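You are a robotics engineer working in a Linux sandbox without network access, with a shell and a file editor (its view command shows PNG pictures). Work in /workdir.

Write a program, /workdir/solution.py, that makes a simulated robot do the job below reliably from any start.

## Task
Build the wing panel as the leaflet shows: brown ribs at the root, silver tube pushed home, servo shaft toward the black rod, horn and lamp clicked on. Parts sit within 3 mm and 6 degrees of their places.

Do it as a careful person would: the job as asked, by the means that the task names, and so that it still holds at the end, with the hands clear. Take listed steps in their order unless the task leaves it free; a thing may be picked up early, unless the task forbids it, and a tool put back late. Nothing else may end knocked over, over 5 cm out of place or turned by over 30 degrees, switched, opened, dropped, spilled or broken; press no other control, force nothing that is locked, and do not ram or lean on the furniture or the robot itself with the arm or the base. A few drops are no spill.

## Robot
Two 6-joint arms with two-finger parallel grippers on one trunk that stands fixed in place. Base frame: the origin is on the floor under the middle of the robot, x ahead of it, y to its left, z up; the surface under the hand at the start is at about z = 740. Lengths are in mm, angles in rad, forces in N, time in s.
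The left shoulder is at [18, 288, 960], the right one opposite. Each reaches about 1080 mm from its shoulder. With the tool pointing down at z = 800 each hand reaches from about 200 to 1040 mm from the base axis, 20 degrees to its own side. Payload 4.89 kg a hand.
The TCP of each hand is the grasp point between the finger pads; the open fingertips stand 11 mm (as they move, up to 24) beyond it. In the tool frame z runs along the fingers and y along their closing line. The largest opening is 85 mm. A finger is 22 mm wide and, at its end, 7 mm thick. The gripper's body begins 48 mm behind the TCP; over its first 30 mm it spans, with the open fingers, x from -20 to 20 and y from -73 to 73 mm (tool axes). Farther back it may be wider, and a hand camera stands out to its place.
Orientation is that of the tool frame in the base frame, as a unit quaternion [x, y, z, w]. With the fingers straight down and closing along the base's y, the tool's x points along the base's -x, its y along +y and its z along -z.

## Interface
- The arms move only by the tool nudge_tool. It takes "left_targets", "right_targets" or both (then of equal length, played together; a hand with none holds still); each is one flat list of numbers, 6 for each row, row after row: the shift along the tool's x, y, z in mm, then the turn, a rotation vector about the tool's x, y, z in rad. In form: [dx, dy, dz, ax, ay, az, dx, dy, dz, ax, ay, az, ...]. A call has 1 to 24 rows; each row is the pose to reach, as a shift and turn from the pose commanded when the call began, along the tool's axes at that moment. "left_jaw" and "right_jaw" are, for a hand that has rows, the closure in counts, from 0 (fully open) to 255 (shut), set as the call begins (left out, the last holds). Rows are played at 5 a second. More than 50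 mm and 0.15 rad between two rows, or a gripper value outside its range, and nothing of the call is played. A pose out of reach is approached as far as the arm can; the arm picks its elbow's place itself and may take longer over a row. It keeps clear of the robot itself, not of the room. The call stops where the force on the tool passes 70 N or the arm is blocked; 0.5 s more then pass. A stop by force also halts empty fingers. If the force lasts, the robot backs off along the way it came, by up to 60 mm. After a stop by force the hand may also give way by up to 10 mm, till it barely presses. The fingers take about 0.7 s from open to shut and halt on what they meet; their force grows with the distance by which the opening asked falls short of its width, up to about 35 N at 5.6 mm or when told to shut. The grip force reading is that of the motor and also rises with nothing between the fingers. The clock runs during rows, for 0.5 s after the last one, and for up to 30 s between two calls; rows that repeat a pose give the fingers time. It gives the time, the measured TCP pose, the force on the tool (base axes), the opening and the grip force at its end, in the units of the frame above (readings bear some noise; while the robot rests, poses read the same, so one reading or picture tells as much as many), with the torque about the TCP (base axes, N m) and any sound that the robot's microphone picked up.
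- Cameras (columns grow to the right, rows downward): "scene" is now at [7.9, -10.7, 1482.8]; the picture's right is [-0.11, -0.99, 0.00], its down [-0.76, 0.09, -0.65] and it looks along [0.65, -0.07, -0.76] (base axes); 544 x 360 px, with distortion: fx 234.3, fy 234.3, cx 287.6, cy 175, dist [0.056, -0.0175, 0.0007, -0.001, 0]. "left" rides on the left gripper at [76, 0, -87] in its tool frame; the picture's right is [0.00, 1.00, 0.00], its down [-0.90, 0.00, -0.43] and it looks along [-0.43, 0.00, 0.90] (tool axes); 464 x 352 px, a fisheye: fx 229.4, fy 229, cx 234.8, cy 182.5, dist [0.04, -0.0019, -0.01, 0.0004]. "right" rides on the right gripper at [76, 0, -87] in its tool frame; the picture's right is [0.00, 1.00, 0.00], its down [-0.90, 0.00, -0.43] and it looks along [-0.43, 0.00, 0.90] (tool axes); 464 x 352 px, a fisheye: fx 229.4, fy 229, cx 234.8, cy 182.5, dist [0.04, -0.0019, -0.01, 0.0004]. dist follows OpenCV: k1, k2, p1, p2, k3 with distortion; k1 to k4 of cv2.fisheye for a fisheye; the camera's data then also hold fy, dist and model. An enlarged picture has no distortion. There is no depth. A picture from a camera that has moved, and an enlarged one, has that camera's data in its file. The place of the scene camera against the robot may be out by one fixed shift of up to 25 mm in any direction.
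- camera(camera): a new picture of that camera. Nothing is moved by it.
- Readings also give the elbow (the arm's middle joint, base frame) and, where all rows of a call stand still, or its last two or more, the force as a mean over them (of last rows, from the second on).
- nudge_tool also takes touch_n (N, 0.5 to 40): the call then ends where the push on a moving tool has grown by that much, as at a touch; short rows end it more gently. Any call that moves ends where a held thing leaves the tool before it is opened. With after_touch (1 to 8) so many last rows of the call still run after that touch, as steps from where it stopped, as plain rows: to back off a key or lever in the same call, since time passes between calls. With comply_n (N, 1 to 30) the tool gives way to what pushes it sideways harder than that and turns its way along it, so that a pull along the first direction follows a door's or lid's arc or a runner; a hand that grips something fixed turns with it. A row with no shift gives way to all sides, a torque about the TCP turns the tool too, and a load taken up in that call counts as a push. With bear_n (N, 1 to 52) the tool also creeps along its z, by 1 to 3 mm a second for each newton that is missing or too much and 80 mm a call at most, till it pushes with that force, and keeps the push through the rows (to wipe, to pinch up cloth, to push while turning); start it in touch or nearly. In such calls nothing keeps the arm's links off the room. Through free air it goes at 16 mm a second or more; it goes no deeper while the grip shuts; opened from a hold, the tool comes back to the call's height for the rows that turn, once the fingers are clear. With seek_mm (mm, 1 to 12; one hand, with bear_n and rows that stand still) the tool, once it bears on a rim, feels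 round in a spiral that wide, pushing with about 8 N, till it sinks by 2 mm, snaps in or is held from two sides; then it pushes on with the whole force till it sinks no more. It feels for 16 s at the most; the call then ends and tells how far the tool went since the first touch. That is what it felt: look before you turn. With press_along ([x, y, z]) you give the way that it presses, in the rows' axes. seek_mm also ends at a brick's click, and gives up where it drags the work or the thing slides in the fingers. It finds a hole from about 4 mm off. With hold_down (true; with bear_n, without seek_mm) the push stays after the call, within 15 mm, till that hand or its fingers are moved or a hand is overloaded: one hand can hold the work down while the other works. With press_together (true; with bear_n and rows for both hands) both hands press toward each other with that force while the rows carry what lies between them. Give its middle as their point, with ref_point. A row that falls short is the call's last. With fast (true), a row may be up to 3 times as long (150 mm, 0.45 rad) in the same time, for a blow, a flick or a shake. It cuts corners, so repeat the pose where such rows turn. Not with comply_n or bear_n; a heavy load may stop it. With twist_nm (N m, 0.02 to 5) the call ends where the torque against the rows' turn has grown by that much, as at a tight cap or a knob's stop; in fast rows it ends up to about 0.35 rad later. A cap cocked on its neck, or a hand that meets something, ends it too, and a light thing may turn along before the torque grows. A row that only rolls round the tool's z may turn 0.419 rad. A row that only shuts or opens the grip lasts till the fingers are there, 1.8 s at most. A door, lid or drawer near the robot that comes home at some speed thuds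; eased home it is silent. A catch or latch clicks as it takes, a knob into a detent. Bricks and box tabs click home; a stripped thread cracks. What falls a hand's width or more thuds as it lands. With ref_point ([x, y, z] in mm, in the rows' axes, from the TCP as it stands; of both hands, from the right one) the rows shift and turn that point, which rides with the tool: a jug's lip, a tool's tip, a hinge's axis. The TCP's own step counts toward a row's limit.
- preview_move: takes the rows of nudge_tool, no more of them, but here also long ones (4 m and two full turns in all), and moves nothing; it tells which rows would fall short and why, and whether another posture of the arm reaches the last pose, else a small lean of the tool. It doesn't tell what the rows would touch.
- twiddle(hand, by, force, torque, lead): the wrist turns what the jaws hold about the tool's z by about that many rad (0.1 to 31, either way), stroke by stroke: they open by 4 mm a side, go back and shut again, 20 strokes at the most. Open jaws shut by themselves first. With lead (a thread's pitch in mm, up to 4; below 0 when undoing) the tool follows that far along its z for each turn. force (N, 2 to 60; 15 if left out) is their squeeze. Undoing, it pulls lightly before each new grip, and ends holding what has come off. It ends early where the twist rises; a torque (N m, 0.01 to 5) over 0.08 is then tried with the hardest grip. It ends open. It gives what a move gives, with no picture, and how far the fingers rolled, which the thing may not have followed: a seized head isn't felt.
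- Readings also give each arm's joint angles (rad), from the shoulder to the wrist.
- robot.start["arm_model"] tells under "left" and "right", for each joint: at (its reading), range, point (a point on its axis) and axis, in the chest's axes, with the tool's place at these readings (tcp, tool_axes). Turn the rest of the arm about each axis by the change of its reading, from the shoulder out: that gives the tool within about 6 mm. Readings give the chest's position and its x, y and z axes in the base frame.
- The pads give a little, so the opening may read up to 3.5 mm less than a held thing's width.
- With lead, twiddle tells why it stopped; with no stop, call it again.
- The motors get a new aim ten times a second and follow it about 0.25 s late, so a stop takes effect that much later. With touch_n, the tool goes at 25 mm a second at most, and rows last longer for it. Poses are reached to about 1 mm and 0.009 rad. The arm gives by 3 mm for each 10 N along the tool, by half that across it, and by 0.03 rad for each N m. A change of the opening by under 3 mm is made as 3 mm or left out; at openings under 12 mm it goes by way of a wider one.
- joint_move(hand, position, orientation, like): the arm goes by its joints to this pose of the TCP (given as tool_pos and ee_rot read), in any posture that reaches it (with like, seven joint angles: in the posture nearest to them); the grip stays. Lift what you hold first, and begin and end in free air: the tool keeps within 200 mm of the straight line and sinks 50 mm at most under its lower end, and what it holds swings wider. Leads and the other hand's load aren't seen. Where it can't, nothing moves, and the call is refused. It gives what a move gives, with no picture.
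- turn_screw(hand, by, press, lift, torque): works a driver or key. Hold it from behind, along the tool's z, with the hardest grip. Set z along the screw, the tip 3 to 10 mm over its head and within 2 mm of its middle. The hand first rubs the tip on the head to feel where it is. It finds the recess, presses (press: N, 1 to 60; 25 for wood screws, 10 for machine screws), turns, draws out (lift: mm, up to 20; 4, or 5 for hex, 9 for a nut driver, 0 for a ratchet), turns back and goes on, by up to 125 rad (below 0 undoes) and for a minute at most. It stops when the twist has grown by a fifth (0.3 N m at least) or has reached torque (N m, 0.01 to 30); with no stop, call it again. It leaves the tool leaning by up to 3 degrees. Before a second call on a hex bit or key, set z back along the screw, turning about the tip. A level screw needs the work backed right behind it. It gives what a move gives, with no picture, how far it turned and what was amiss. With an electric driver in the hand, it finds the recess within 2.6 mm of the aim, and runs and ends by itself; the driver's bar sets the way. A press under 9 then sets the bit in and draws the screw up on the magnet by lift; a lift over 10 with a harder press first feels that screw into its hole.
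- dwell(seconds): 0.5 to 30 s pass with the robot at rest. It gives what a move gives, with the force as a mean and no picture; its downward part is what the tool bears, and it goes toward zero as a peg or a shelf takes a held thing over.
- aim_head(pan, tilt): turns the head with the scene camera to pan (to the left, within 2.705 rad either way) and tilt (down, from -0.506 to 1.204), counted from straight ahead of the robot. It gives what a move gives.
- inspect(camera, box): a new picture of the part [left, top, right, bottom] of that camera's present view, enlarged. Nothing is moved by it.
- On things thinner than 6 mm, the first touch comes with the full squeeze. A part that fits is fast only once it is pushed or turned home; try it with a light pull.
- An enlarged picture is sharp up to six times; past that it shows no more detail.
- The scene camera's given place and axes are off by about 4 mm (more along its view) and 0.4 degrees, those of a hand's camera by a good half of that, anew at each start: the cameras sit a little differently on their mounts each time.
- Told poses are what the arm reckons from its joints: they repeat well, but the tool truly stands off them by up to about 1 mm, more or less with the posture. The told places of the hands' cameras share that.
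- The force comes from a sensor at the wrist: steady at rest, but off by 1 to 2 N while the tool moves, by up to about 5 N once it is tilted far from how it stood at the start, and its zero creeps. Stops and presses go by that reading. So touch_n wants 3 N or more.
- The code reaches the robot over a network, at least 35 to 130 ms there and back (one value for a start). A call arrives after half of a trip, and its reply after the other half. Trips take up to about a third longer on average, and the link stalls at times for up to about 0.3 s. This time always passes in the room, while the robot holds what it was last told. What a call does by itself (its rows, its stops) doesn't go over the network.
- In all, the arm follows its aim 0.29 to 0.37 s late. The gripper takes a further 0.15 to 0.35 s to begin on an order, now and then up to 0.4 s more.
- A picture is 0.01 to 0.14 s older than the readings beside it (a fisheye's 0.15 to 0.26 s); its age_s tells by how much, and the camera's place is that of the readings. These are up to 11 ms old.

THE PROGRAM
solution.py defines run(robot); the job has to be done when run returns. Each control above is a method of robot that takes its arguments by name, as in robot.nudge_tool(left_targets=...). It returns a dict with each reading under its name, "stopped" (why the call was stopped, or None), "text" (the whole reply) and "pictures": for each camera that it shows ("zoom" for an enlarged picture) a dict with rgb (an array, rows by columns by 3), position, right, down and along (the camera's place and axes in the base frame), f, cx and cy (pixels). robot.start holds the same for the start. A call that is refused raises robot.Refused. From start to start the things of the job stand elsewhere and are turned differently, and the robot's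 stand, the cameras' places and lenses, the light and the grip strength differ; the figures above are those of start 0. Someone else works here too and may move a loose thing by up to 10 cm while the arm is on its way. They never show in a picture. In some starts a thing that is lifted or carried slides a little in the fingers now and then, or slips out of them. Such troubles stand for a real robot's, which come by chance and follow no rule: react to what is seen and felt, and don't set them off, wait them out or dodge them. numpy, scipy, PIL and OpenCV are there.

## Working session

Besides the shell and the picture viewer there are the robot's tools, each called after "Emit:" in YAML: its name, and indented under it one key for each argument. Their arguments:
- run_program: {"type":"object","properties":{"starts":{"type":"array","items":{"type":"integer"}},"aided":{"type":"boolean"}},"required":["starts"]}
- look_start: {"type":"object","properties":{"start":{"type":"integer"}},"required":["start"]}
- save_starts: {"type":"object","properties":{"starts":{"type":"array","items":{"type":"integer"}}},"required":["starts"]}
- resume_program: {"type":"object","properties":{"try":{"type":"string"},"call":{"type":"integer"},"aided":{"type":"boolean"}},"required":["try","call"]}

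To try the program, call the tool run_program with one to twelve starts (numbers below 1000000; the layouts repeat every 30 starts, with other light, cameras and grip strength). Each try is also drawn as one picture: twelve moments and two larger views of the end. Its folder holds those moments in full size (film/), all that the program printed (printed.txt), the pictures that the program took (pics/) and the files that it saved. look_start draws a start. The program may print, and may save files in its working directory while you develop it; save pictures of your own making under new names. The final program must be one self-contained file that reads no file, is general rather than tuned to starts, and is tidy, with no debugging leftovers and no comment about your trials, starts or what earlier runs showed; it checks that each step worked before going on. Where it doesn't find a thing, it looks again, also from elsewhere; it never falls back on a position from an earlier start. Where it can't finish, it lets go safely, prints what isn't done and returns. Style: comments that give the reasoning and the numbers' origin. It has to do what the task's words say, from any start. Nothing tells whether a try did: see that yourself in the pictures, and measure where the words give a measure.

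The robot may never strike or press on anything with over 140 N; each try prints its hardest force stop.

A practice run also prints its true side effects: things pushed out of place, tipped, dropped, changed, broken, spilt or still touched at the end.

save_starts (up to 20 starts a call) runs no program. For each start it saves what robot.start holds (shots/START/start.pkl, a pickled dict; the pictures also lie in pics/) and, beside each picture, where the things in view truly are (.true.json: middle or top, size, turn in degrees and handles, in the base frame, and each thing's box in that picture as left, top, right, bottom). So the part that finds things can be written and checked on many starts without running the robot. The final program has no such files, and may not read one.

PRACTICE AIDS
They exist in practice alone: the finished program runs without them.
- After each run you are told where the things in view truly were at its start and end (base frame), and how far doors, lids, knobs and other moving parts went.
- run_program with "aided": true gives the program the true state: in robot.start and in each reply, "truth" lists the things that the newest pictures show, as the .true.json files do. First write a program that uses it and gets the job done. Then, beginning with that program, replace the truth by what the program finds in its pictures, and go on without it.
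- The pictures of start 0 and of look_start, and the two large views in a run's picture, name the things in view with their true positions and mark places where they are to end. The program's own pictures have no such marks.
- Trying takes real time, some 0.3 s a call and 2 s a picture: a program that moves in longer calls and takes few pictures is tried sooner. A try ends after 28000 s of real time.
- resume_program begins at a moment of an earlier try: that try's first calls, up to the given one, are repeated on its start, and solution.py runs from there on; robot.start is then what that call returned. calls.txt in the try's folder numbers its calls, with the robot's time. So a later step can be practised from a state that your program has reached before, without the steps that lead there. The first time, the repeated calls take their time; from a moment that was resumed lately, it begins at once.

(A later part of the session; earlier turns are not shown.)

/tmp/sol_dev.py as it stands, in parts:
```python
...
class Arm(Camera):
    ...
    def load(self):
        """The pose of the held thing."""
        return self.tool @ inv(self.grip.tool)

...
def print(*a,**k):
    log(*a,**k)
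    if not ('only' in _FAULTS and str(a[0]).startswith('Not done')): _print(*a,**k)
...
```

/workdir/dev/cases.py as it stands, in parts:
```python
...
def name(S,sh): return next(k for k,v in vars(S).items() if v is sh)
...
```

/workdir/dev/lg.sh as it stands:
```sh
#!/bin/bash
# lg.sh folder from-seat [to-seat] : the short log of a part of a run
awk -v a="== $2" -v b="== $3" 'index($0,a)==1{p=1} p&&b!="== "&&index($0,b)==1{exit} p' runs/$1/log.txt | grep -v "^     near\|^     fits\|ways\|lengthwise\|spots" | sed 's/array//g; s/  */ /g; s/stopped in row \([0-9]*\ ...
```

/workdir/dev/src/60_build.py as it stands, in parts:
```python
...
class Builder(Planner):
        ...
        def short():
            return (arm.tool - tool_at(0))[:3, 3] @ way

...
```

```bash
cd /workdir; cat > dev/calls.py <<'E'
"""calls.py folder first last arm : what the calls of a run were and gave"""
import sys,pickle,numpy as np
np.set_printoptions(precision=2,suppress=True,linewidth=200)
f=open(sys.argv[1]+'/rec.pkl','rb'); a,b,arm=int(sys.argv[2]),int(sys.argv[3]),sys.argv[4]; n=-1
while True:
    try: name,k,r=pickle.load(f)
    except EOFError: break
    n+=1
    if a<=n<=b and name!='inspect':
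        t=k.get(arm+'_targets')
        if t is None and k.get('hand')!=arm: continue
        extra=[l for l in r['text'].splitlines() if not l.startswith(('left_','right_','clock','chest','head'))]
        print(n,name[:5],len(t)//6 if t else '',np.array(t[-6:]).round(2) if t else '',{x:v for x,v in k.items() if 'targets' not in x and x not in('like','hand','orientation','position')},r[arm+'_tool_pos'],np.array(r[arm+'_joint angles']),r[arm+'_wrist_force'],' | '.join(extra)[:int(sys.argv[5]) if len(sys.argv)>5 else 200])
E
python dev/calls.py runs/041_start4 770 800 right 330
```

```text
770 nudge 2 [ 3.22  1.8  16.33  0.01 -0.    0.  ] {} [449.2, -62.1, 959.9] [-0.02  0.19  0.    2.34  1.04 -0.29 -3.05] [-1.3, 1.4, -1.7] right joints allow a turn about the tool's z of: [6.109, 0.0]
771 nudge 13 [-0. -0. 45. -0.  0. -0.] {'touch_n': 5} [463.0, -20.0, 960.0] [ 0.11  0.26  0.    2.26  1.02 -0.42 -3.05] [-1.1, 1.2, -1.6] right joints allow a turn about the tool's z of: [6.109, 0.0]
772 nudge 1 [ 0.46 -0.53 -0.73  0.   -0.02  0.02] {'right_jaw': 255} [462.9, -20.2, 959.2] [ 0.11  0.26  0.    2.26  1.01 -0.42 -3.06] [-0.3, 2.0, -1.6] right joints allow a turn about the tool's z of: [6.109, 0.0]
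773 nudge 1 [ 0.79  0.02 -0.24  0.    0.    0.  ] {} [462.9, -20.1, 958.7] [ 0.11  0.26  0.    2.26  1.01 -0.42 -3.06] [-1.4, 2.4, 0.7] right joints allow a turn about the tool's z of: [6.109, 0.0]
780 nudge 2 [-10.13   0.26   0.36   0.    -0.     0.01] {} [463.4, -20.1, 968.5] [ 0.11  0.24  0.    2.25  0.97 -0.43 -3.05] [-1.7, 2.5, -2.0] right joints allow a turn about the tool's z of: [6.109, 0.0]
781 joint   {} [463.4, -20.1, 968.5] [ 0.11  0.24  0.    2.25  0.97 -0.43 -3.05] [-1.3, 2.2, -1.8] 
782 nudge 16 [  -6.19 -195.05   94.03   -0.23    1.56   -0.27] {} [465.4, -20.2, 968.2] [ 0.11  0.24  0.    2.25  0.97 -0.43 -3.05] [-1.6, 2.5, -1.8] right hand out of reach, approached as far as the arm can: row 1 (row 1: joint 6 at its end (1 is at the shoulder); short by 13.0 mm and 0.105 rad) | right joints allow a turn about the tool's z of: [6.109, 0.0]
783 joint   {} [465.4, -20.2, 968.3] [ 0.11  0.24  0.    2.25  0.97 -0.43 -3.05] [-1.7, 2.6, -1.9] 
784 nudge 22 [  89.53  -97.76 -259.05    1.02    0.7     1.65] {} [466.1, -49.6, 957.4] [ 0.03  0.24  0.    2.21  0.68 -0.37 -3.06] [-1.5, 2.0, -2.2] right hand out of reach, approached as far as the arm can: row 3 (row 3: joint 6 at its end (1 is at the shoulder); short by 8.0 mm and 0.07 rad) | right joints allow a turn about the tool's z of: [6.109, 0.0]
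785 nudge 12 [ -87.82 -114.27  -19.97    0.39   -0.4     0.9 ] {} [586.9, -108.3, 1013.4] [ 0.06  0.15  0.    2.15  0.7  -0.93 -2.  ] [-2.2, 2.4, -2.1] right joints allow a turn about the tool's z of: [5.061, -1.047]
786 joint   {} [587.0, -108.4, 1013.4] [ 0.06  0.15  0.    2.15  0.7  -0.93 -2.  ] [-2.1, 2.0, -2.4] 
787 nudge 21 [ -81.13 -254.12 -286.85    1.61   -0.26    0.85] {} [476.9, -430.3, 819.4] [-0.34  0.51  0.    1.81 -0.81 -1.6  -1.91] [-0.5, 0.5, -0.3] right joints allow a turn about the tool's z of: [4.887, -1.047]
788 nudge 2 [ 0.7  -0.   29.05 -0.   -0.    0.  ] {} [477.1, -430.0, 790.2] [-0.34  0.56  0.    1.83 -0.74 -1.59 -1.91] [-0.7, 0.4, -0.3] right joints allow a turn about the tool's z of: [4.887, -1.047]
789 nudge 11 [ 0.61  0.   24.99 -0.   -0.   -0.  ] {'touch_n': 4} [477.0, -430.1, 765.8] [-0.34  0.61  0.    1.84 -0.69 -1.59 -1.91] [-0.1, 0.4, 0.5] right joints allow a turn about the tool's z of: [4.887, -1.047]
790 nudge 1 [ 0.26 -0.03 -0.5  -0.   -0.   -0.  ] {'right_jaw': 195} [477.0, -430.1, 765.9] [-0.34  0.61  0.    1.84 -0.69 -1.59 -1.91] [-0.2, 0.1, 0.2] right joints allow a turn about the tool's z of: [4.887, -1.047]
791 nudge 1 [-0.   0.  -0.1  0.  -0.  -0. ] {} [477.0, -430.1, 765.9] [-0.34  0.61  0.    1.84 -0.69 -1.59 -1.91] [-0.2, 0.2, 0.4] right joints allow a turn about the tool's z of: [4.887, -1.047]
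792 nudge 3 [ -0.  -0. -50.  -0.   0.   0.] {} [477.1, -428.6, 816.2] [-0.33  0.52  0.    1.81 -0.8  -1.59 -1.9 ] [-0.7, 0.3, -0.4] right joints allow a turn about the tool's z of: [4.887, -1.047]
793 nudge 3 [ -1.28   0.28 -53.46   0.     0.     0.  ] {} [476.8, -428.8, 869.5] [-0.33  0.44  0.    1.77 -0.93 -1.59 -1.9 ] [-0.4, 0.3, -1.0] right joints allow a turn about the tool's z of: [4.887, -1.047]
794 nudge 11 [-196.99    3.16 -205.42   -0.02    0.02   -1.27] {} [477.9, -517.8, 966.1] [-0.54  0.34  0.    1.62 -1.16 -1.58 -2.71] [-0.3, 0.6, -0.6] right hand out of reach, approached as far as the arm can: row 5 (row 5: joint 4 at its end (1 is at the shoulder); short by 11.0 mm and 0.035 rad) | right joints allow a turn about the tool's z of: [5.76, -0.349]
795 nudge 7 [ 32.21  97.01 113.9    0.01  -0.02   0.68] {} [541.5, -438.5, 851.4] [-0.3   0.59  0.    1.57 -0.97 -1.61 -1.79] [-0.7, 0.1, -0.2] right joints allow a turn about the tool's z of: [4.712, -1.222]
796 nudge 7 [32.08 97.57 95.66  0.01 -0.02  0.68] {} [642.2, -421.4, 768.0] [-0.21  0.91  0.    1.23 -0.99 -1.63 -1.02] [-1.6, -8.8, 31.2] right joints allow a turn about the tool's z of: [4.014, -1.92]
797 nudge 7 [28.33 98.7  75.6  -0.01 -0.02  0.68] {} [650.9, -426.4, 762.9] [-0.23  0.99  0.    1.11 -1.12 -1.59 -0.91] [-2.7, 1.8, 4.1] right joints allow a turn about the tool's z of: [3.84, -2.094] | stops so far: 1, the hardest at 86 N | stopped in row 3 (right hand): the force on the tool passed its limit at 86 N (the readings are from after the stop); the commanded pose is now the measured one
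798 nudge 2 [ -1.56  -1.08 -24.93   0.     0.     0.  ] {} [651.3, -427.0, 786.8] [-0.23  0.95  0.    1.11 -1.14 -1.6  -0.9 ] [-0.2, 0.2, -0.3] right joints allow a turn about the tool's z of: [3.84, -2.094] | stops so far: 1, the hardest at 86 N
799 nudge 3 [ -5.16  -2.81 -81.15  -0.01   0.     0.01] {} [649.4, -427.1, 806.7] [-0.23  0.92  0.    1.11 -1.16 -1.61 -0.89] [0.1, 0.1, -0.5] right hand out of reach, approached as far as the arm can: row 1 (row 1: joint 4 at its end (1 is at the shoulder); short by 21.0 mm and 0.0 rad) | right joints allow a turn about the tool's z of: [3.84, -2.094] | stops so far: 1, the hardest at 86 N
800 nudge 2 [ 0.77 -0.07 37.6  -0.01  0.    0.01] {} [648.2, -426.9, 774.6] [-0.22  0.94  0.    1.15 -1.08 -1.62 -0.89] [-1.1, -1.5, 15.8] right joints allow a turn about the tool's z of: [3.84, -2.094] | stops so far: 1, the hardest at 86 N
```

```bash
cd /workdir; cat > /tmp/q.py <<'E'
import sys,pickle,glob,numpy as np,re,collections
for d in sorted(glob.glob('/workdir/runs/0[2-4]*')):
    try: f=open(d+'/rec.pkl','rb')
    except: continue
    n=-1; q={'left':[],'right':[]}; short=[]; hard=0
    while True:
        try: name,k,r=pickle.load(f)
        except Exception: break
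        n+=1
        for a in q:
            if a+'_joint angles' in r: q[a].append(r[a+'_joint angles'])
        if 'out of reach' in r['text']: short.append((n,re.findall(r'\(row \d+: (.*?)\)',r['text'])[:1],re.findall(r'short by (.*?)\)',r['text'])[:1]))
        m=re.findall(r'hardest at (\d+)',r['text']); hard=max([hard]+[int(x) for x in m])
    L,R=np.array(q['left']),np.array(q['right'])
    if not len(L): continue
    if short or hard>45 or min(L[:,5].min(),R[:,5].min())<0.55 or max(L[:,5].max(),R[:,5].max())>2.6:
        print(d[-12:],n,'q6 L %.2f %.2f R %.2f %.2f'%(L[:,5].min(),L[:,5].max(),R[:,5].min(),R[:,5].max()),hard,short[:2])
E
python /tmp/q.py | cut -c1-260
```

```text
/025_start11 1367 q6 L 0.11 1.67 R 0.11 1.91 0 []
/026_start19 1186 q6 L 0.04 2.10 R 0.09 1.78 0 [(1157, ["the arm would meet the robot's body; short by 3.0 mm and 0.105 rad"], ['3.0 mm and 0.105 rad']), (1158, ["the arm would meet the robot's body; short by 8.0 mm and 0.0 rad"], ['8.0 mm and 0.0 rad'])]
/033_start11 556 q6 L 0.09 1.77 R 0.12 1.66 0 []
/041_start18 1164 q6 L 1.46 1.68 R 1.39 1.73 0 [(506, ['joint 3 at its end (1 is at the shoulder'], ['8.0 mm and 0.0 rad'])]
s/041_start4 803 q6 L 0.23 1.76 R -1.64 1.67 86 [(782, ['joint 6 at its end (1 is at the shoulder'], ['13.0 mm and 0.105 rad']), (784, ['joint 6 at its end (1 is at the shoulder'], ['8.0 mm and 0.07 rad'])]
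```

```bash
cd /workdir; dev/lg.sh 041_start15 "front top" "zzz" | grep -v "sight\|   base\|closed" | cut -c1-150 | head -120
```

```text
== front top spar call 334 t 472.3
 grasp left [6.5 0. 3.] dir [0. 0. -1.] w 10.0 lean 0.0 roll -1.12 cost 0.1 call 347
 INJECT
 DROP at [-0.08 -163.72 102.59 0.22 -0.06 90.05] width 0.0 call 357
front top spar: the spar slipped out of the fingers
 discover [35. -163. 15.] 0.67 (([-7.72, -163.92, 60.48]), ([0., -1., -0.]), ([-0.06, -0. , 1.])) call 375
 grasp left [6.5 0. 3.] dir [0. 0. -1.] w 10.0 lean 0.06 roll -1.2 cost 0.4 call 386
 held [1.17 0.07 0.24 -0.02 -0.05 0.37] 0.62 call 397
 held [0.2 0.24 0.03 -0.02 0. -0.1] 0.7 call 400
 feel [1. 0.] [0.13 -0.7 3.04 -0.19 -0.18 -0.31] [0.4, -0.4, 0.9] stop
 held [-0.13 0.14 0.32 -0.03 -0.6 -0.23] 0.7 call 406
 held [-0.11 0.29 0.02 -0.03 -0.15 0.17] 0.71 call 409
 feel [0. 0.] [-0.71 -0.72 0.03 0.09 0.04 0.17] [-0.2, -0.4, 1.1] stop
 placed [-0.88 -0.58 0.1 -0.01 0.06 0.13] 0.73
== rear top spar call 419 t 575.0
 grasp left [6.5 0. 3.] dir [0. 0. -1.] w 10.0 lean 0.01 roll -1.09 cost 0.1 call 430
 INJECT
 DROP at [-184.33 -161.89 102.18 0.02 -0.5 90.49] width 0.0 call 438
rear top spar: the spar slipped out of the fingers
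 discover [-174. -168. 15.] 0.69 (([-176.94, -164.04, 18.03]), ([-0.06, -1. , -0.]), ([-0.15, 0.01, 0.99])) call 456
 grasp left [6.5 0. 3.] dir [0. 0. -1.] w 10.0 lean 0.15 roll -1.12 cost 0.7 call 467
 held [-1.44 0.46 -0.01 -0.03 0.15 0.01] 0.58 call 480
 held [0.52 0.22 0.09 -0.03 0.06 0.01] 0.64 call 483
 feel [0. 0.] [0.24 0.05 -0.27 -0.13 0.19 -0.] [0.2, -0.1, 1.3] stop
 placed [-0.51 0.24 0.09 -0.02 0.08 0.06] 0.7
== trailing edge call 493 t 667.5
 grasp left [-44.5 0. 2.] dir [0. 0. -1.] w 25.3 lean 0.0 roll -0.22 cost 0.0 call 504
 INJECT
 DROP at [28.5 164.17 87.73 -0.2 0.47 -15.56] width 0.0 call 513
trailing edge: the trailing edge slipped out of the fingers
 discover [-13. 236. 15.] 0.76 (([7.23, 231.31, 23.07]), ([1. , -0.05, 0.02]), ([-0.02, 0.09, 1.])) call 531
 way round 0.99 [1. -0.05 0.02] [-0.02 0.09 1.] 2
 grasp left [46. 0. 2.] dir [0. 0. -1.] w 25.1 lean 0.09 roll -0.32 cost 2.5 call 551
trailing edge: the fingers did not close on the trailing edge
 refit black rod [3. -0.18 0.02 0. 0.01 0.11] 0.27 0.3
 discover [-12. 243. 15.] 0.76 (([7.67, 239.31, 22.16]), ([1. , -0.02, 0.02]), ([-0.02, 0.09, 1.])) call 575
 way round 0.99 [1. -0.02 0.02] [-0.02 0.09 1.] 2
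 grasp left [-44.5 0. 2.] dir [0. 0. -1.] w 25.2 lean 0.09 roll -0.36 cost 2.9 call 595
trailing edge: the fingers did not close on the trailing edge
 refit black rod [-3. -5.59 0.07 0. 0.02 -3.59] 0.11 0.64
 refit silver tube [1.03 -11.64 0.07 0. -0.06 2.54] 0.02 0.85
 discover [-13. 249. 15.] 0.73 (([8.4 , 246.42, 19.48]), ([-1. , -0.01, -0.01]), ([-0. , -0.09, 1.])) call 620
 way round 0.98 [-1. -0.01 -0.01] [-0. -0.09 1.] 2
 grasp left [46. 0. 2.] dir [0. 0. -1.] w 25.3 lean 0.09 roll -0.26 cost 3.8 call 640
 held [-0.58 -0.76 -0.42 0.19 -0.23 0.16] 0.63 call 651
 held [-0.23 -0.13 -0.22 0.18 0.02 -0.05] 0.63 call 654
 feel [0. 0.] [-0.05 0.34 1.01 0.12 -0.03 -0.18] [1.2, -1.1, 1.6] stop
 placed [-0.91 0.88 0.19 0.09 -0.16 -0.1] 0.62
== black rod call 664 t 879.7
 grasp left [6.5 -0. 3.] dir [0. 0. -1.] w 6.0 lean 0.0 roll -0.2 cost 0.0 call 675
 INJECT
 DROP at [-45.66 -163.6 74.66 -0.16 0.06 89.97] width 0.0 call 686
black rod: the black rod slipped out of the fingers
 refit None [-7.01 -12.94 -0. 0.02 -0.23 2.93] 0.13 0.32
 discover [-11. -155. 15.] 0.71 (([-46.11, -164.28, 47.96]), ([0., -1., -0.]), ([0., -0., 1.])) call 705
== silver tube call 713 t 939.4
 grasp left [85. 0. 4.] dir [-0.72 0. -0.7] w 8.0 lean 0.79 roll 0.0 cost 3.8 call 721
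 INJECT
 DROP at [-97.82 146.04 46.39 4.28 -9.55 59.48] width 0.0 call 732
silver tube: the silver tube slipped out of the fingers
 discover [-115. 146. 15.] 0.84 (([-107.88, 152.36, 13.24]), ([-0.7 , -0.71, -0.11]), ([-0.08, -0.08, 0.99])) call 751
 grasp left [82. 0. 4.] dir [-0.72 0. -0.7] w 8.0 lean 0.69 roll 0.33 cost 2.8 call 758
 held [1.36 0.25 0.34 -0. 0.18 0.2] 0.57 call 770
 held [0.48 -0.04 0.21 -0. 0.13 0.09] 0.53 call 774
 feel [1. 0.] [-0.08 -0.97 -0.54 0.18 -0.17 -0.02] [-2.1, -1.7, -2.1] None
 placed [-0.24 -1.7 -4.52 0.03 -2.09 0.15] 0.47
 grasp left [82. 0. 4.] dir [-0.72 0. -0.7] w 8.0 lean 0.76 roll 1.26 cost 3.2 call 802
 held [0.2 0.15 3.02 -0. 2.42 0.12] 0.62 call 816
 held [-0.26 -0.37 0.2 -0.01 0.08 0.21] 0.58 call 820
 feel [0. 1.] [0.55 -0.71 -0.97 0.21 0.23 0.09] [-2.5, -1.8, -1.7] None
 placed [0.38 -0.06 -0.06 0. 0.16 -0.4] 0.45
== servo mount call 841 t 1176.6
 grasp left [0. 0. 9.] dir [0. 0. -1.] w 23.2 lean 0.0 roll -1.47 cost 0.2 call 848
 INJECT
 DROP at [-57.82 89.24 68.55 0.22 -0.25 -82.76] width 0.0 call 855
servo mount: the servo mount slipped out of the fingers
 discover [-57. 81. 15.] 0.5 (([-50.46, 83.08, 7.59]), ([-0.08, -1. , -0.]), ([-0., -0., 1.])) call 874
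 grasp left [0. 0. 9.] dir [0. 0. -1.] w 23.2 lean 0.0 roll -1.67 cost 0.2 call 881
 held [-1.09 -0.37 -0.17 0.03 0.14 0.39] 0.4 call 891
 spars [0.66 -0. 0. -0. 0. 0.]
 feel [0. 0.] [0.53 -0.18 0.12 -0.18 0.12 0.23] [1.3, 0.2, 0.6] stop
 placed [-0.13 -0.35 0.08 -0.01 -0.29 0.21] 0.55
== servo call 898 t 1246.8
 grasp left [-3. 0. 25.] dir [0. 0. -1.] w 13.3 lean 0.0 roll 1.95 cost 0.2 call 905
 held [-0.26 -0.2 -0.07 0.03 0. -0.05] 0.46 call 915
 base [-0.02 -0.06 0. 0. 0.1 -0.08]
 feel [0. 0.] [0.09 -0.36 -0.51 0.05 -0.08 -0.] [1.5, 0.1, 0.9] stop
 placed [-0.28 -0.67 0. 0. 0.13 0.39] 0.55
== lamp call 922 t 1279.4
 grasp right [0. 0. 5.] dir [0. 0. -1.] w 13.0 lean 0.0 roll -0.12 cost 1.1 call 931
lamp: the fingers did not close on the lamp
 discover [-207. -404. 15.] 0.55 (([-201.05, -406.75, 8.06]), ([0.31, 0.95, 0.]), ([-0., -0., 1.])) call 955
 grasp right [0. 0. 5.] dir [0. 0. -1.] w 13.0 lean 0.0 roll -0.01 cost 1.0 call 962
 INJECT
 DROP at [-88.06 -370.75 65.85 -0.31 -0.42 -173.33] width 0.0 call 971
lamp: the lamp slipped out of the fingers
 discover [-168. -391. 15.] 0.53 (([-161.76, -393.69, 8.12]), ([-0.87, 0.49, -0.]), ([-0., -0., 1.])) call 990
 grasp right [0. 0. 5.] dir [0. 0. -1.] w 13.0 lean 0.0 roll -0.21 cost 0.9 call 997
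 held [-0.08 0.02 -0.05 0. 0.02 -0.] 0.44 call 1007
 base [0.38 -0.02 -0. -0. 0.09 0.]
 feel [0. 0.] [0. -0.3 0.74 0.06 -0.01 -0.17] [-0.2, 0.0, 2.6] stop
 press 12 [0.2 0.44 0.64] [-0.1, 0.1, 3.0] 
 press 18 [0.81 0.34 -1.86] [-0.9, -0.2, 2.6] heard: snap
== horn call 1014 t 1395.1
 grasp left [0. 0. 7.9] dir [0. 0. -1.] w 27.7 lean 0.0 roll 0.09 cost 2.4 call 1023
 lay down [-148.25 70. 0. 0. 0. 0.] call 1027
 INJECT
 DROP at [-127.55 49.32 50.59 -0.2 -0.12 -28.75] width 0.0 call 1033
horn: the horn slipped out of the fingers
 discover [117. 29. 15.] 0.27 (([118.04, 29.24, 13.92]), ([-0.94, 0.18, -0.28]), ([-0.3 , -0.14, 0.94])) call 1052
 discover [123. -364. 15.] 0.31 (([122.12, -366.7 , 12.88]), ([-0.91, -0.2 , -0.35]), ([-0.35, -0.04, 0.93])) call 1062
 discover [-62. -164. 15.] 0.24 (([-62.24, -195.6 , 15.18]), ([-0.12, -0.99, -0.01]), ([0.22, -0.02, -0.97])) call 1072
 discover [-120. 45. 0.] 0.51 (([-85.39, 13.5 , 4.58]), ([-0.62, -0.78, -0.11]), ([-0.78, 0.62, -0.])) call 1080
 grasp left [-0. 0. 7.9] dir [0.08 -0.7 -0.71] w 27.7 lean 0.79 roll -0.6 cost 8.9 call 1088
 lay down [-137.75 78.25 2.9 23.51 -23.51 -87.76] call 1092
 discover [-132. 66. 15.] 0.49 (([-128.49, 65.56, 4.58]), ([-0.3 , -0.95, -0.11]), ([0.95, -0.3 , 0.])) call 1119
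 discover [112. 30. 15.] 0.26 (([118.82, 28.78, 14.39]), ([-0.91, 0.18, -0.36]), ([-0.37, 0.01, 0.93])) call 1134
 discover [121. -366. 15.] 0.31 (([123.11, -367.62, 13.09]), ([-0.95, -0.18, -0.26]), ([-0.3 , 0.2 , 0.93])) call 1144
 discover [-140. 70. 0.] 0.49 (([-128.87, 66.03, 4.43]), ([-0.3 , -0.95, -0.11]), ([0.95, -0.3 , 0.])) call 1154
 grasp left [-0. -0. 7.9] dir [0.08 0.7 -0.71] w 27.7 lean 0.78 roll -0.14 cost 6.4 call 1162
```

```bash
cd /workdir; cat dev/changes.py; cat dev/track.py; python dev/changes.py runs/041_start15 700 850 2>&1 | cut -c1-200 | head -50
```

```text
"""changes.py folder first last [side]: prints, call by call, the things whose true pose changed"""
import sys; sys.path.insert(0,'/workdir/dev')
from dbg import *
R=records(sys.argv[1]); known=[]
for n in range(0,min(len(R),int(sys.argv[3])+1)):
    name,k,r=R[n]; t=r.get('truth') or []; out=[]
    for x in t:
        key=(x['name'],np.array(x['centre']),x['yaw'],x['tilt'])
        if not any(a==key[0] and np.abs(c-key[1]).max()<1.5 and abs((y-key[2]+180)%360-180)<2 and abs(ti-key[3])<2 for a,c,y,ti in known):
            known.append(key); out.append(f"{x['name']} {[int(v) for v in x['centre']]} y{x['yaw']:.0f} t{x['tilt']}")
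    if out and n>=int(sys.argv[2]):
        side='left' if 'left_targets' in k or k.get('hand')=='left' else 'right'
        print(n,name[:5],r.get('clock'),side[0],r.get(side+'_tool_pos'),r.get(side+'_width'),(r.get('stopped') or '')[:30],'|','; '.join(out)[:260])
"""track.py folder name first last: the true poses of things of that name, whenever they change"""
import sys; sys.path.insert(0,'/workdir/dev')
from dbg import *
R=records(sys.argv[1]); old=set()
for n in range(0,min(len(R),int(sys.argv[4])+1)):
    t=[(tuple(int(v) for v in x['centre']),int(x['yaw']),x['tilt']) for x in (R[n][2].get('truth') or []) if sys.argv[2] in x['name']]
    new=[x for x in t if x not in old]
    if t: old=set(t)|({o for o in old} if not new else set())
    if new and n>=int(sys.argv[3]): print(n,*new,end=' | ')
print()
723 nudge 955.1 l [764.9, 412.0, 770.7] 7.6  | aluminium joiner tube [668, 394, 758] y10 t13
725 nudge 957.1 l [765.0, 412.1, 795.4] 7.6  | aluminium joiner tube [669, 394, 783] y11 t13
726 nudge 958.3 l [765.0, 411.9, 819.0] 7.6  | aluminium joiner tube [668, 394, 806] y11 t14
728 nudge 960.9 l [615.6, 412.0, 819.2] 7.6  | aluminium joiner tube [519, 394, 806] y11 t14
729 nudge 963.2 l [615.5, 433.9, 819.6] 7.6  | aluminium joiner tube [550, 366, 789] y46 t17
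730 nudge 964.5 l [615.6, 442.3, 819.5] 20.0  | aluminium joiner tube [560, 368, 753] y45 t12
762 nudge 1002.1 l [625.4, 433.3, 801.5] 8.1  | aluminium joiner tube [560, 368, 779] y45 t12
763 nudge 1003.2 l [625.4, 433.2, 819.0] 8.1  | aluminium joiner tube [560, 368, 796] y45 t12
765 nudge 1007.3 l [689.3, 458.9, 818.8] 8.1  | aluminium joiner tube [690, 364, 807] y90 t11
766 nudge 1008.4 l [688.3, 458.4, 796.5] 8.1  | aluminium joiner tube [689, 364, 784] y90 t11
767 nudge 1009.5 l [689.1, 452.7, 796.6] 8.1  | aluminium joiner tube [689, 358, 784] y90 t11
771 nudge 1011.3 l [688.8, 436.1, 796.1] 8.1  | aluminium joiner tube [689, 342, 784] y90 t11
775 nudge 1013.2 l [688.2, 432.3, 796.2] 8.1  | aluminium joiner tube [688, 338, 783] y90 t11
776 nudge 1018.3 l [689.1, 416.1, 796.0] 8.1  | aluminium joiner tube [689, 322, 783] y90 t11
777 nudge 1023.4 l [689.3, 401.2, 795.7] 8.1  | aluminium joiner tube [689, 307, 783] y90 t11
778 nudge 1028.5 l [689.4, 386.1, 795.7] 8.1  | aluminium joiner tube [690, 292, 783] y90 t11
779 nudge 1033.7 l [689.5, 370.4, 795.7] 8.1  | aluminium joiner tube [690, 276, 783] y90 t11
780 nudge 1038.8 l [689.0, 355.1, 795.8] 8.1  | aluminium joiner tube [689, 261, 783] y90 t11
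781 nudge 1043.9 l [690.0, 339.6, 795.9] 8.1  | aluminium joiner tube [690, 245, 783] y90 t12
782 nudge 1049.0 l [690.7, 324.0, 795.9] 7.6  | aluminium joiner tube [690, 230, 783] y90 t12
783 nudge 1054.1 l [689.8, 308.6, 795.8] 7.6  | aluminium joiner tube [690, 214, 783] y90 t12
784 nudge 1059.2 l [690.1, 293.1, 796.0] 7.6  | aluminium joiner tube [690, 199, 783] y90 t12
785 nudge 1064.3 l [690.9, 277.5, 796.0] 7.6  | aluminium joiner tube [691, 183, 783] y90 t12
786 nudge 1067.8 l [690.4, 268.7, 795.9] 7.6  | aluminium joiner tube [691, 174, 783] y90 t12
787 nudge 1069.3 l [690.4, 268.7, 795.9] 17.9  | aluminium joiner tube [691, 174, 783] y90 t15
806 nudge 1097.5 l [690.3, 354.7, 797.9] 7.6  | spruce spar [728, 55, 789] y90 t1; spruce spar [668, 55, 796] y-90 t1; plywood rib [693, 171, 785] y-90 t7; plywood rib [693, 216, 786] y-90 t6; alumini
807 nudge 1101.8 l [689.4, 421.7, 800.3] 7.6  | spruce spar [728, 56, 787] y90 t0; spruce spar [668, 57, 795] y-90 t0; aluminium joiner tube [690, 327, 788] y90 t15
808 nudge 1102.9 l [689.8, 421.3, 825.5] 7.6  | aluminium joiner tube [690, 327, 813] y90 t15
809 nudge 1104.1 l [689.7, 421.4, 848.8] 7.6  | aluminium joiner tube [690, 327, 836] y90 t15
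811 nudge 1106.1 l [687.9, 458.0, 848.5] 7.6  | aluminium joiner tube [688, 363, 839] y90 t15
812 nudge 1107.4 l [688.2, 458.0, 795.8] 7.6  | aluminium joiner tube [688, 363, 787] y90 t15
813 nudge 1108.5 l [687.7, 451.9, 795.7] 7.6  | aluminium joiner tube [688, 357, 787] y90 t15
817 nudge 1110.3 l [688.1, 436.4, 796.8] 7.6  | aluminium joiner tube [688, 342, 784] y90 t15
821 nudge 1112.1 l [688.7, 432.4, 797.2] 7.6  | aluminium joiner tube [689, 338, 784] y90 t15
822 nudge 1117.2 l [688.7, 416.5, 796.8] 7.6  | aluminium joiner tube [689, 322, 784] y90 t15
823 nudge 1122.3 l [689.0, 401.1, 796.8] 7.6  | aluminium joiner tube [689, 307, 784] y90 t15
824 nudge 1127.4 l [688.9, 386.2, 796.9] 7.6  | aluminium joiner tube [689, 292, 784] y90 t15
825 nudge 1132.5 l [689.3, 371.0, 796.4] 7.6  | aluminium joiner tube [690, 277, 784] y90 t15
826 nudge 1137.6 l [689.4, 355.5, 796.6] 7.6  | aluminium joiner tube [689, 261, 784] y90 t15
827 nudge 1142.7 l [689.5, 340.1, 796.6] 7.6  | aluminium joiner tube [690, 246, 784] y90 t15
828 nudge 1147.8 l [689.2, 324.8, 796.7] 7.6  | aluminium joiner tube [689, 231, 784] y90 t15
829 nudge 1153.0 l [689.5, 309.1, 796.1] 7.6  | aluminium joiner tube [690, 215, 784] y90 t15
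830 nudge 1158.0 l [689.9, 294.2, 796.1] 7.6  | aluminium joiner tube [690, 200, 783] y90 t15
831 nudge 1163.2 l [689.9, 278.9, 796.3] 7.6  | aluminium joiner tube [690, 185, 783] y90 t15
833 nudge 1168.2 l [690.2, 269.7, 796.0] 17.9  | aluminium joiner tube [690, 176, 783] y90 t15
```

```bash
cd /workdir; dev/lg.sh 041_start9 "servo mount" "zzz" | grep -v "   base\|closed" | cut -c1-140 | head -24; echo; dev/lg.sh 041_start18 "servo call" "lamp" | cut -c1-140 | head -40; python dev/calls.py runs/041_start18 504 507 left 250;  python dev/calls.py runs/041_start18 504 507 right 250
```

```text
== servo mount call 677 t 851.6
 sight [1.05 0.1 -0.01 -0.01 0.01 0.1] 0.61
 grasp left [0. 0. 9.] dir [0. 0. -1.] w 23.2 lean 0.0 roll -0.36 cost 0.4 call 684
 INJECT
 DROP at [27.82 0.15 69.42 0.25 0.3 -1.9] width 0.0 call 694
servo mount: the servo mount slipped out of the fingers
 discover [23. 80. 15.] 0.28 (([27. , 79.89, 11.97]), ([0.98, 0.19, 0.]), ([0.19, -0.98, -0.])) call 713
 discover [37. -844. 15.] 0.0 (([139.24, -865.49, 11.57]), ([0.93, -0.37, 0.]), ([-0.37, -0.93, 0.])) call 723
 discover [-139. -852. 15.] 0.0 (([-135.92, -865.42, 11.6]), ([1. , -0.02, -0.]), ([-0.02, -1. , -0.])) call 731
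 discover [28. 0. 0.] 0.3 (([28.34, 79.96, 11.81]), ([0.98, 0.21, -0.]), ([0.21, -0.98, 0.])) call 741
 sight [-0.76 -0.05 -0.2 -0.01 0.55 0.] 0.24
 sight [-0.05 -0. -0.32 0.04 3.17 -0.02] 0.28
 discover [15. -50. 0.] 0 None call 763
 discover [15. 170. 0.] 0.3 (([25.74, 79.36, 11.64]), ([0.98, 0.21, 0.]), ([0.21, -0.98, -0.])) call 771
 discover [230. -50. 0.] 0 None call 779
 discover [-200. -50. 0.] 0 None call 788
 discover [230. 170. 0.] 0 None call 796
 discover [15. -270. 0.] 0 None call 804
 discover [-200. 170. 0.] 0 None call 812
 discover [230. -270. 0.] 0 None call 820
 discover [-200. -270. 0.] 0 None call 828
 discover [15. 390. 0.] 0.0 (([24.58, 356.51, 7.33]), ([0.99, 0.14, -0.]), ([0., 0., 1.])) call 836
 discover [230. 390. 0.] 0 None call 844
 discover [-200. 390. 0.] 0 None call 852

== servo call 627 t 834.1
 sight [0.44 0.09 0. -0.01 0.02 0.56] 0.55
 grasp left [-3. 0. 25.] dir [0. 0. -1.] w 13.3 lean 0.0 roll -2.28 cost 0.2 call 634
 closed 13.3 miss [0.09 -0.25 -0.35 -0.09 -0.14 0.08] force [-1.2, -0.3, 0.7]
 INJECT
 DROP at [32.76 -149.87 69.23 0.15 -0.07 -30.03] width 0.0 call 644
servo: the servo slipped out of the fingers
 discover [62. -171. 15.] 0.32 (([44.43, -111.05, 32.18]), ([-0.43, 0.83, 0.36]), ([0.64, 0.56, -0.52])) call 662
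 discover [4. -217. 15.] 0.29 (([-54.53, -207.25, 17.29]), ([-0.06, 1. , -0.01]), ([-0.62, -0.04, -0.78])) call 670
 discover [115. -147. 15.] 0.31 (([45.05, -111.77, 32.05]), ([-0.31, 0.91, 0.26]), ([0.69, 0.4 , -0.6])) call 678
 discover [33. -150. 0.] 0.31 (([37.51, -111.05, 30.59]), ([-0.25, 0.94, 0.22]), ([-0.91, -0.31, 0.29])) call 686
 sight [0.54 3.41 4.56 -4.72 -10.19 6.92] 0.22
 sight [-2.19 3.88 3.12 -2.13 -6.31 5.02] 0.22
 sight [-4.64 -3.58 -6.73 -0.79 3.26 -1.] 0.24
 sight [6.79 6.49 -7.83 0.06 3.94 4.93] 0.23
 discover [15. -50. 0.] 0.24 (([44.28, -109.06, 28.5]), ([-0.44, -0.78, 0.44]), ([0.82, -0.55, -0.16])) call 710
 discover [15. -270. 0.] 0.27 (([29.36, -316.05, 33.24]), ([-0.89, -0.27, -0.38]), ([0.46, -0.51, -0.72])) call 718
 discover [230. -50. 0.] 0.25 (([199.23, -100.69, 51.35]), ([-0.16, 0.42, -0.89]), ([-0.1 , 0.89, 0.44])) call 728
 discover [230. -270. 0.] 0.29 (([215.89, -234.75, 27.98]), ([-0.23, 0.88, -0.42]), ([0. , -0.43, -0.9])) call 739
 discover [-200. -50. 0.] 0 None call 747
 discover [-200. -270. 0.] 0 None call 755
 discover [15. 170. 0.] 0 None call 763
 discover [15. -490. 0.] 0 None call 773
 discover [230. 170. 0.] 0 None call 783
 discover [230. -490. 0.] 0.37 (([247.94, -468.02, 39.47]), ([-0.55, -0.01, -0.83]), ([0.15, -0.99, -0.08])) call 794
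 discover [-200. 170. 0.] 0.0 (([-129.55, 86.58, 28.16]), ([-0.43, -0.12, 0.9]), ([-0.06, 0.99, 0.1])) call 804
 discover [-200. -490. 0.] 0 None call 814
 discover [15. 390. 0.] 0 None call 824
 discover [15. -710. 0.] 0 None call 834
 discover [230. 390. 0.] 0 None call 844
 discover [-200. 390. 0.] 0 None call 852
 discover [230. -710. 0.] 0 None call 862
 discover [-200. -710. 0.] 0 None call 870
 sight [-1.81 -0.39 -3.53 2.2 1.45 0.22] 0.38
 grasp right [-0. 0. 17.2] dir [0.26 0.97 -0.] w 34.4 lean 0.73 roll 0.08 cost 9.8 call 877
 closed 0.0 miss [1.24 -0.42 0.63 -0.05 0.03 0.29] force [-1.3, -2.5, -1.7]
servo: the fingers did not close on the servo
 discover [282. -408. 15.] 0.24 (([240.95, -405.33, 45.46]), ([-0.65, 0.3 , -0.7]), ([0.04, -0.9 , -0.43])) call 902
 discover [211. -188. 15.] 0.19 (([202.32, -143.93, 75.7]), ([-0.24, 0.97, 0.08]), ([-0.1 , 0.05, -0.99])) call 912
 discover [218. -450. 15.] 0.32 (([236.81, -404.5 , 39.99]), ([-0.09, 0.99, -0.09]), ([-0.53, -0.12, -0.84])) call 922
504 joint   {} [767.4, 361.1, 819.2] [-0.1   1.31  0.    0.29  0.8   1.6  -0.03] [-0.2, -2.4, 1.3] 
505 nudge 2 [ 1.75  0.83  1.67 -0.   -0.    0.01] {'left_jaw': 201} [764.9, 361.4, 819.5] [-0.1   1.29  0.    0.33  0.82  1.6  -0.03] [0.5, -2.0, 1.1] left joints allow a turn about the tool's z of: [2.967, -2.967]
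506 nudge 2 [-38.84   0.96   9.94   0.    -0.     0.  ] {'left_jaw': 201} [780.3, 363.1, 792.1] [-0.1   1.47  0.    0.02  0.7   1.6  -0.03] [0.2, -2.6, 1.4] left hand out of reach, approached as far as the arm can: row 1 (row 1: joint 3 at its end (1 is at the shoulder); short by 8.0 mm and 0.0 rad) | left joints allow a turn about the tool's z of: [2.967, -2.967]
507 nudge 6 [ 0. -0. 20.  0. -0. -0.] {'touch_n': 5} [765.2, 362.8, 777.5] [-0.1   1.31  0.    0.38  0.9   1.61 -0.03] [0.2, -2.5, 1.3] left joints allow a turn about the tool's z of: [2.967, -2.967]
```

```bash
cd /workdir; cat dev/cases.py; python dev/track.py runs/041_start9 mount 690 750; python dev/track.py runs/041_start18 "aileron" 640 720; python dev/cases.py runs/041_start9 712 752 4 0.6 | tail -5
```

```text
"""cases.py folder first last [cols] [scale] [tags]: draws the fits that a run made between those calls"""
import sys; sys.path.insert(0,'/workdir/dev')
from rp import *
def cases(S,folder,first=0,last=1e9,tags=None):
    f=open(folder+'/cases.pkl','rb'); files=picfiles(folder)
    while True:
        try: tag,ps,items,extra=S.restore(pickle.load(f),None)
        except EOFError: return
        if not first<=ps[-1][0]<=last or (tags and tag not in tags) or (not tags and tag=='anchor'): continue
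        pictures=[]
        for call,focal,centre,pose,mat,bl in ps:
            pano=f'{folder}/pano_{call}.jpg'; p=S.Picture(cv2.imread(pano if os.path.exists(pano) else files[call])[:,:,::-1].copy(),focal,centre,pose,mat); p.blockers=bl; p.call=call; p.mat=mat; pictures.append(p)
        yield tag,pictures,items,extra
def name(S,sh): return next(k for k,v in vars(S).items() if v is sh)
if __name__=='__main__':
    S=devlib(); a=sys.argv; ims=[]; sc=float(a[5]) if len(a)>5 else 1
    for tag,pictures,items,extra in cases(S,a[1],int(a[2]),int(a[3]),a[6].split(',') if len(a)>6 else None):
        for p in pictures:
            im=None
            for (sh,T,bl),c in list(zip(items,((255,0,255),(0,255,255))))[::-1]: im=draw(S,p,sh,T,im,c,sc,bl)
            if max(p.rgb.shape)>700:
                sh,T,_=items[0]; c=p.pixels([sh.middle],T)[0]*sc; r=int((sh.radius+25)*p.scale(T[:3,3])*sc)
                im=cv2.resize(cv2.getRectSubPix(im,(2*r,2*r),tuple(map(float,c))),(int(464*sc),)*2,interpolation=cv2.INTER_CUBIC)
            cv2.putText(im,f'{p.call} {tag}',(3,14),0,.5,(0,0,255),1); ims.append(im)
    tile(ims,int(a[4]) if len(a)>4 else 4)
691 ((697, 244, 816), -93, 0) | 692 ((696, 197, 752), -92, 90) | 
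641 ((651, 66, 825), -52, 0) | 642 ((661, 57, 771), 119, 113) | 
```

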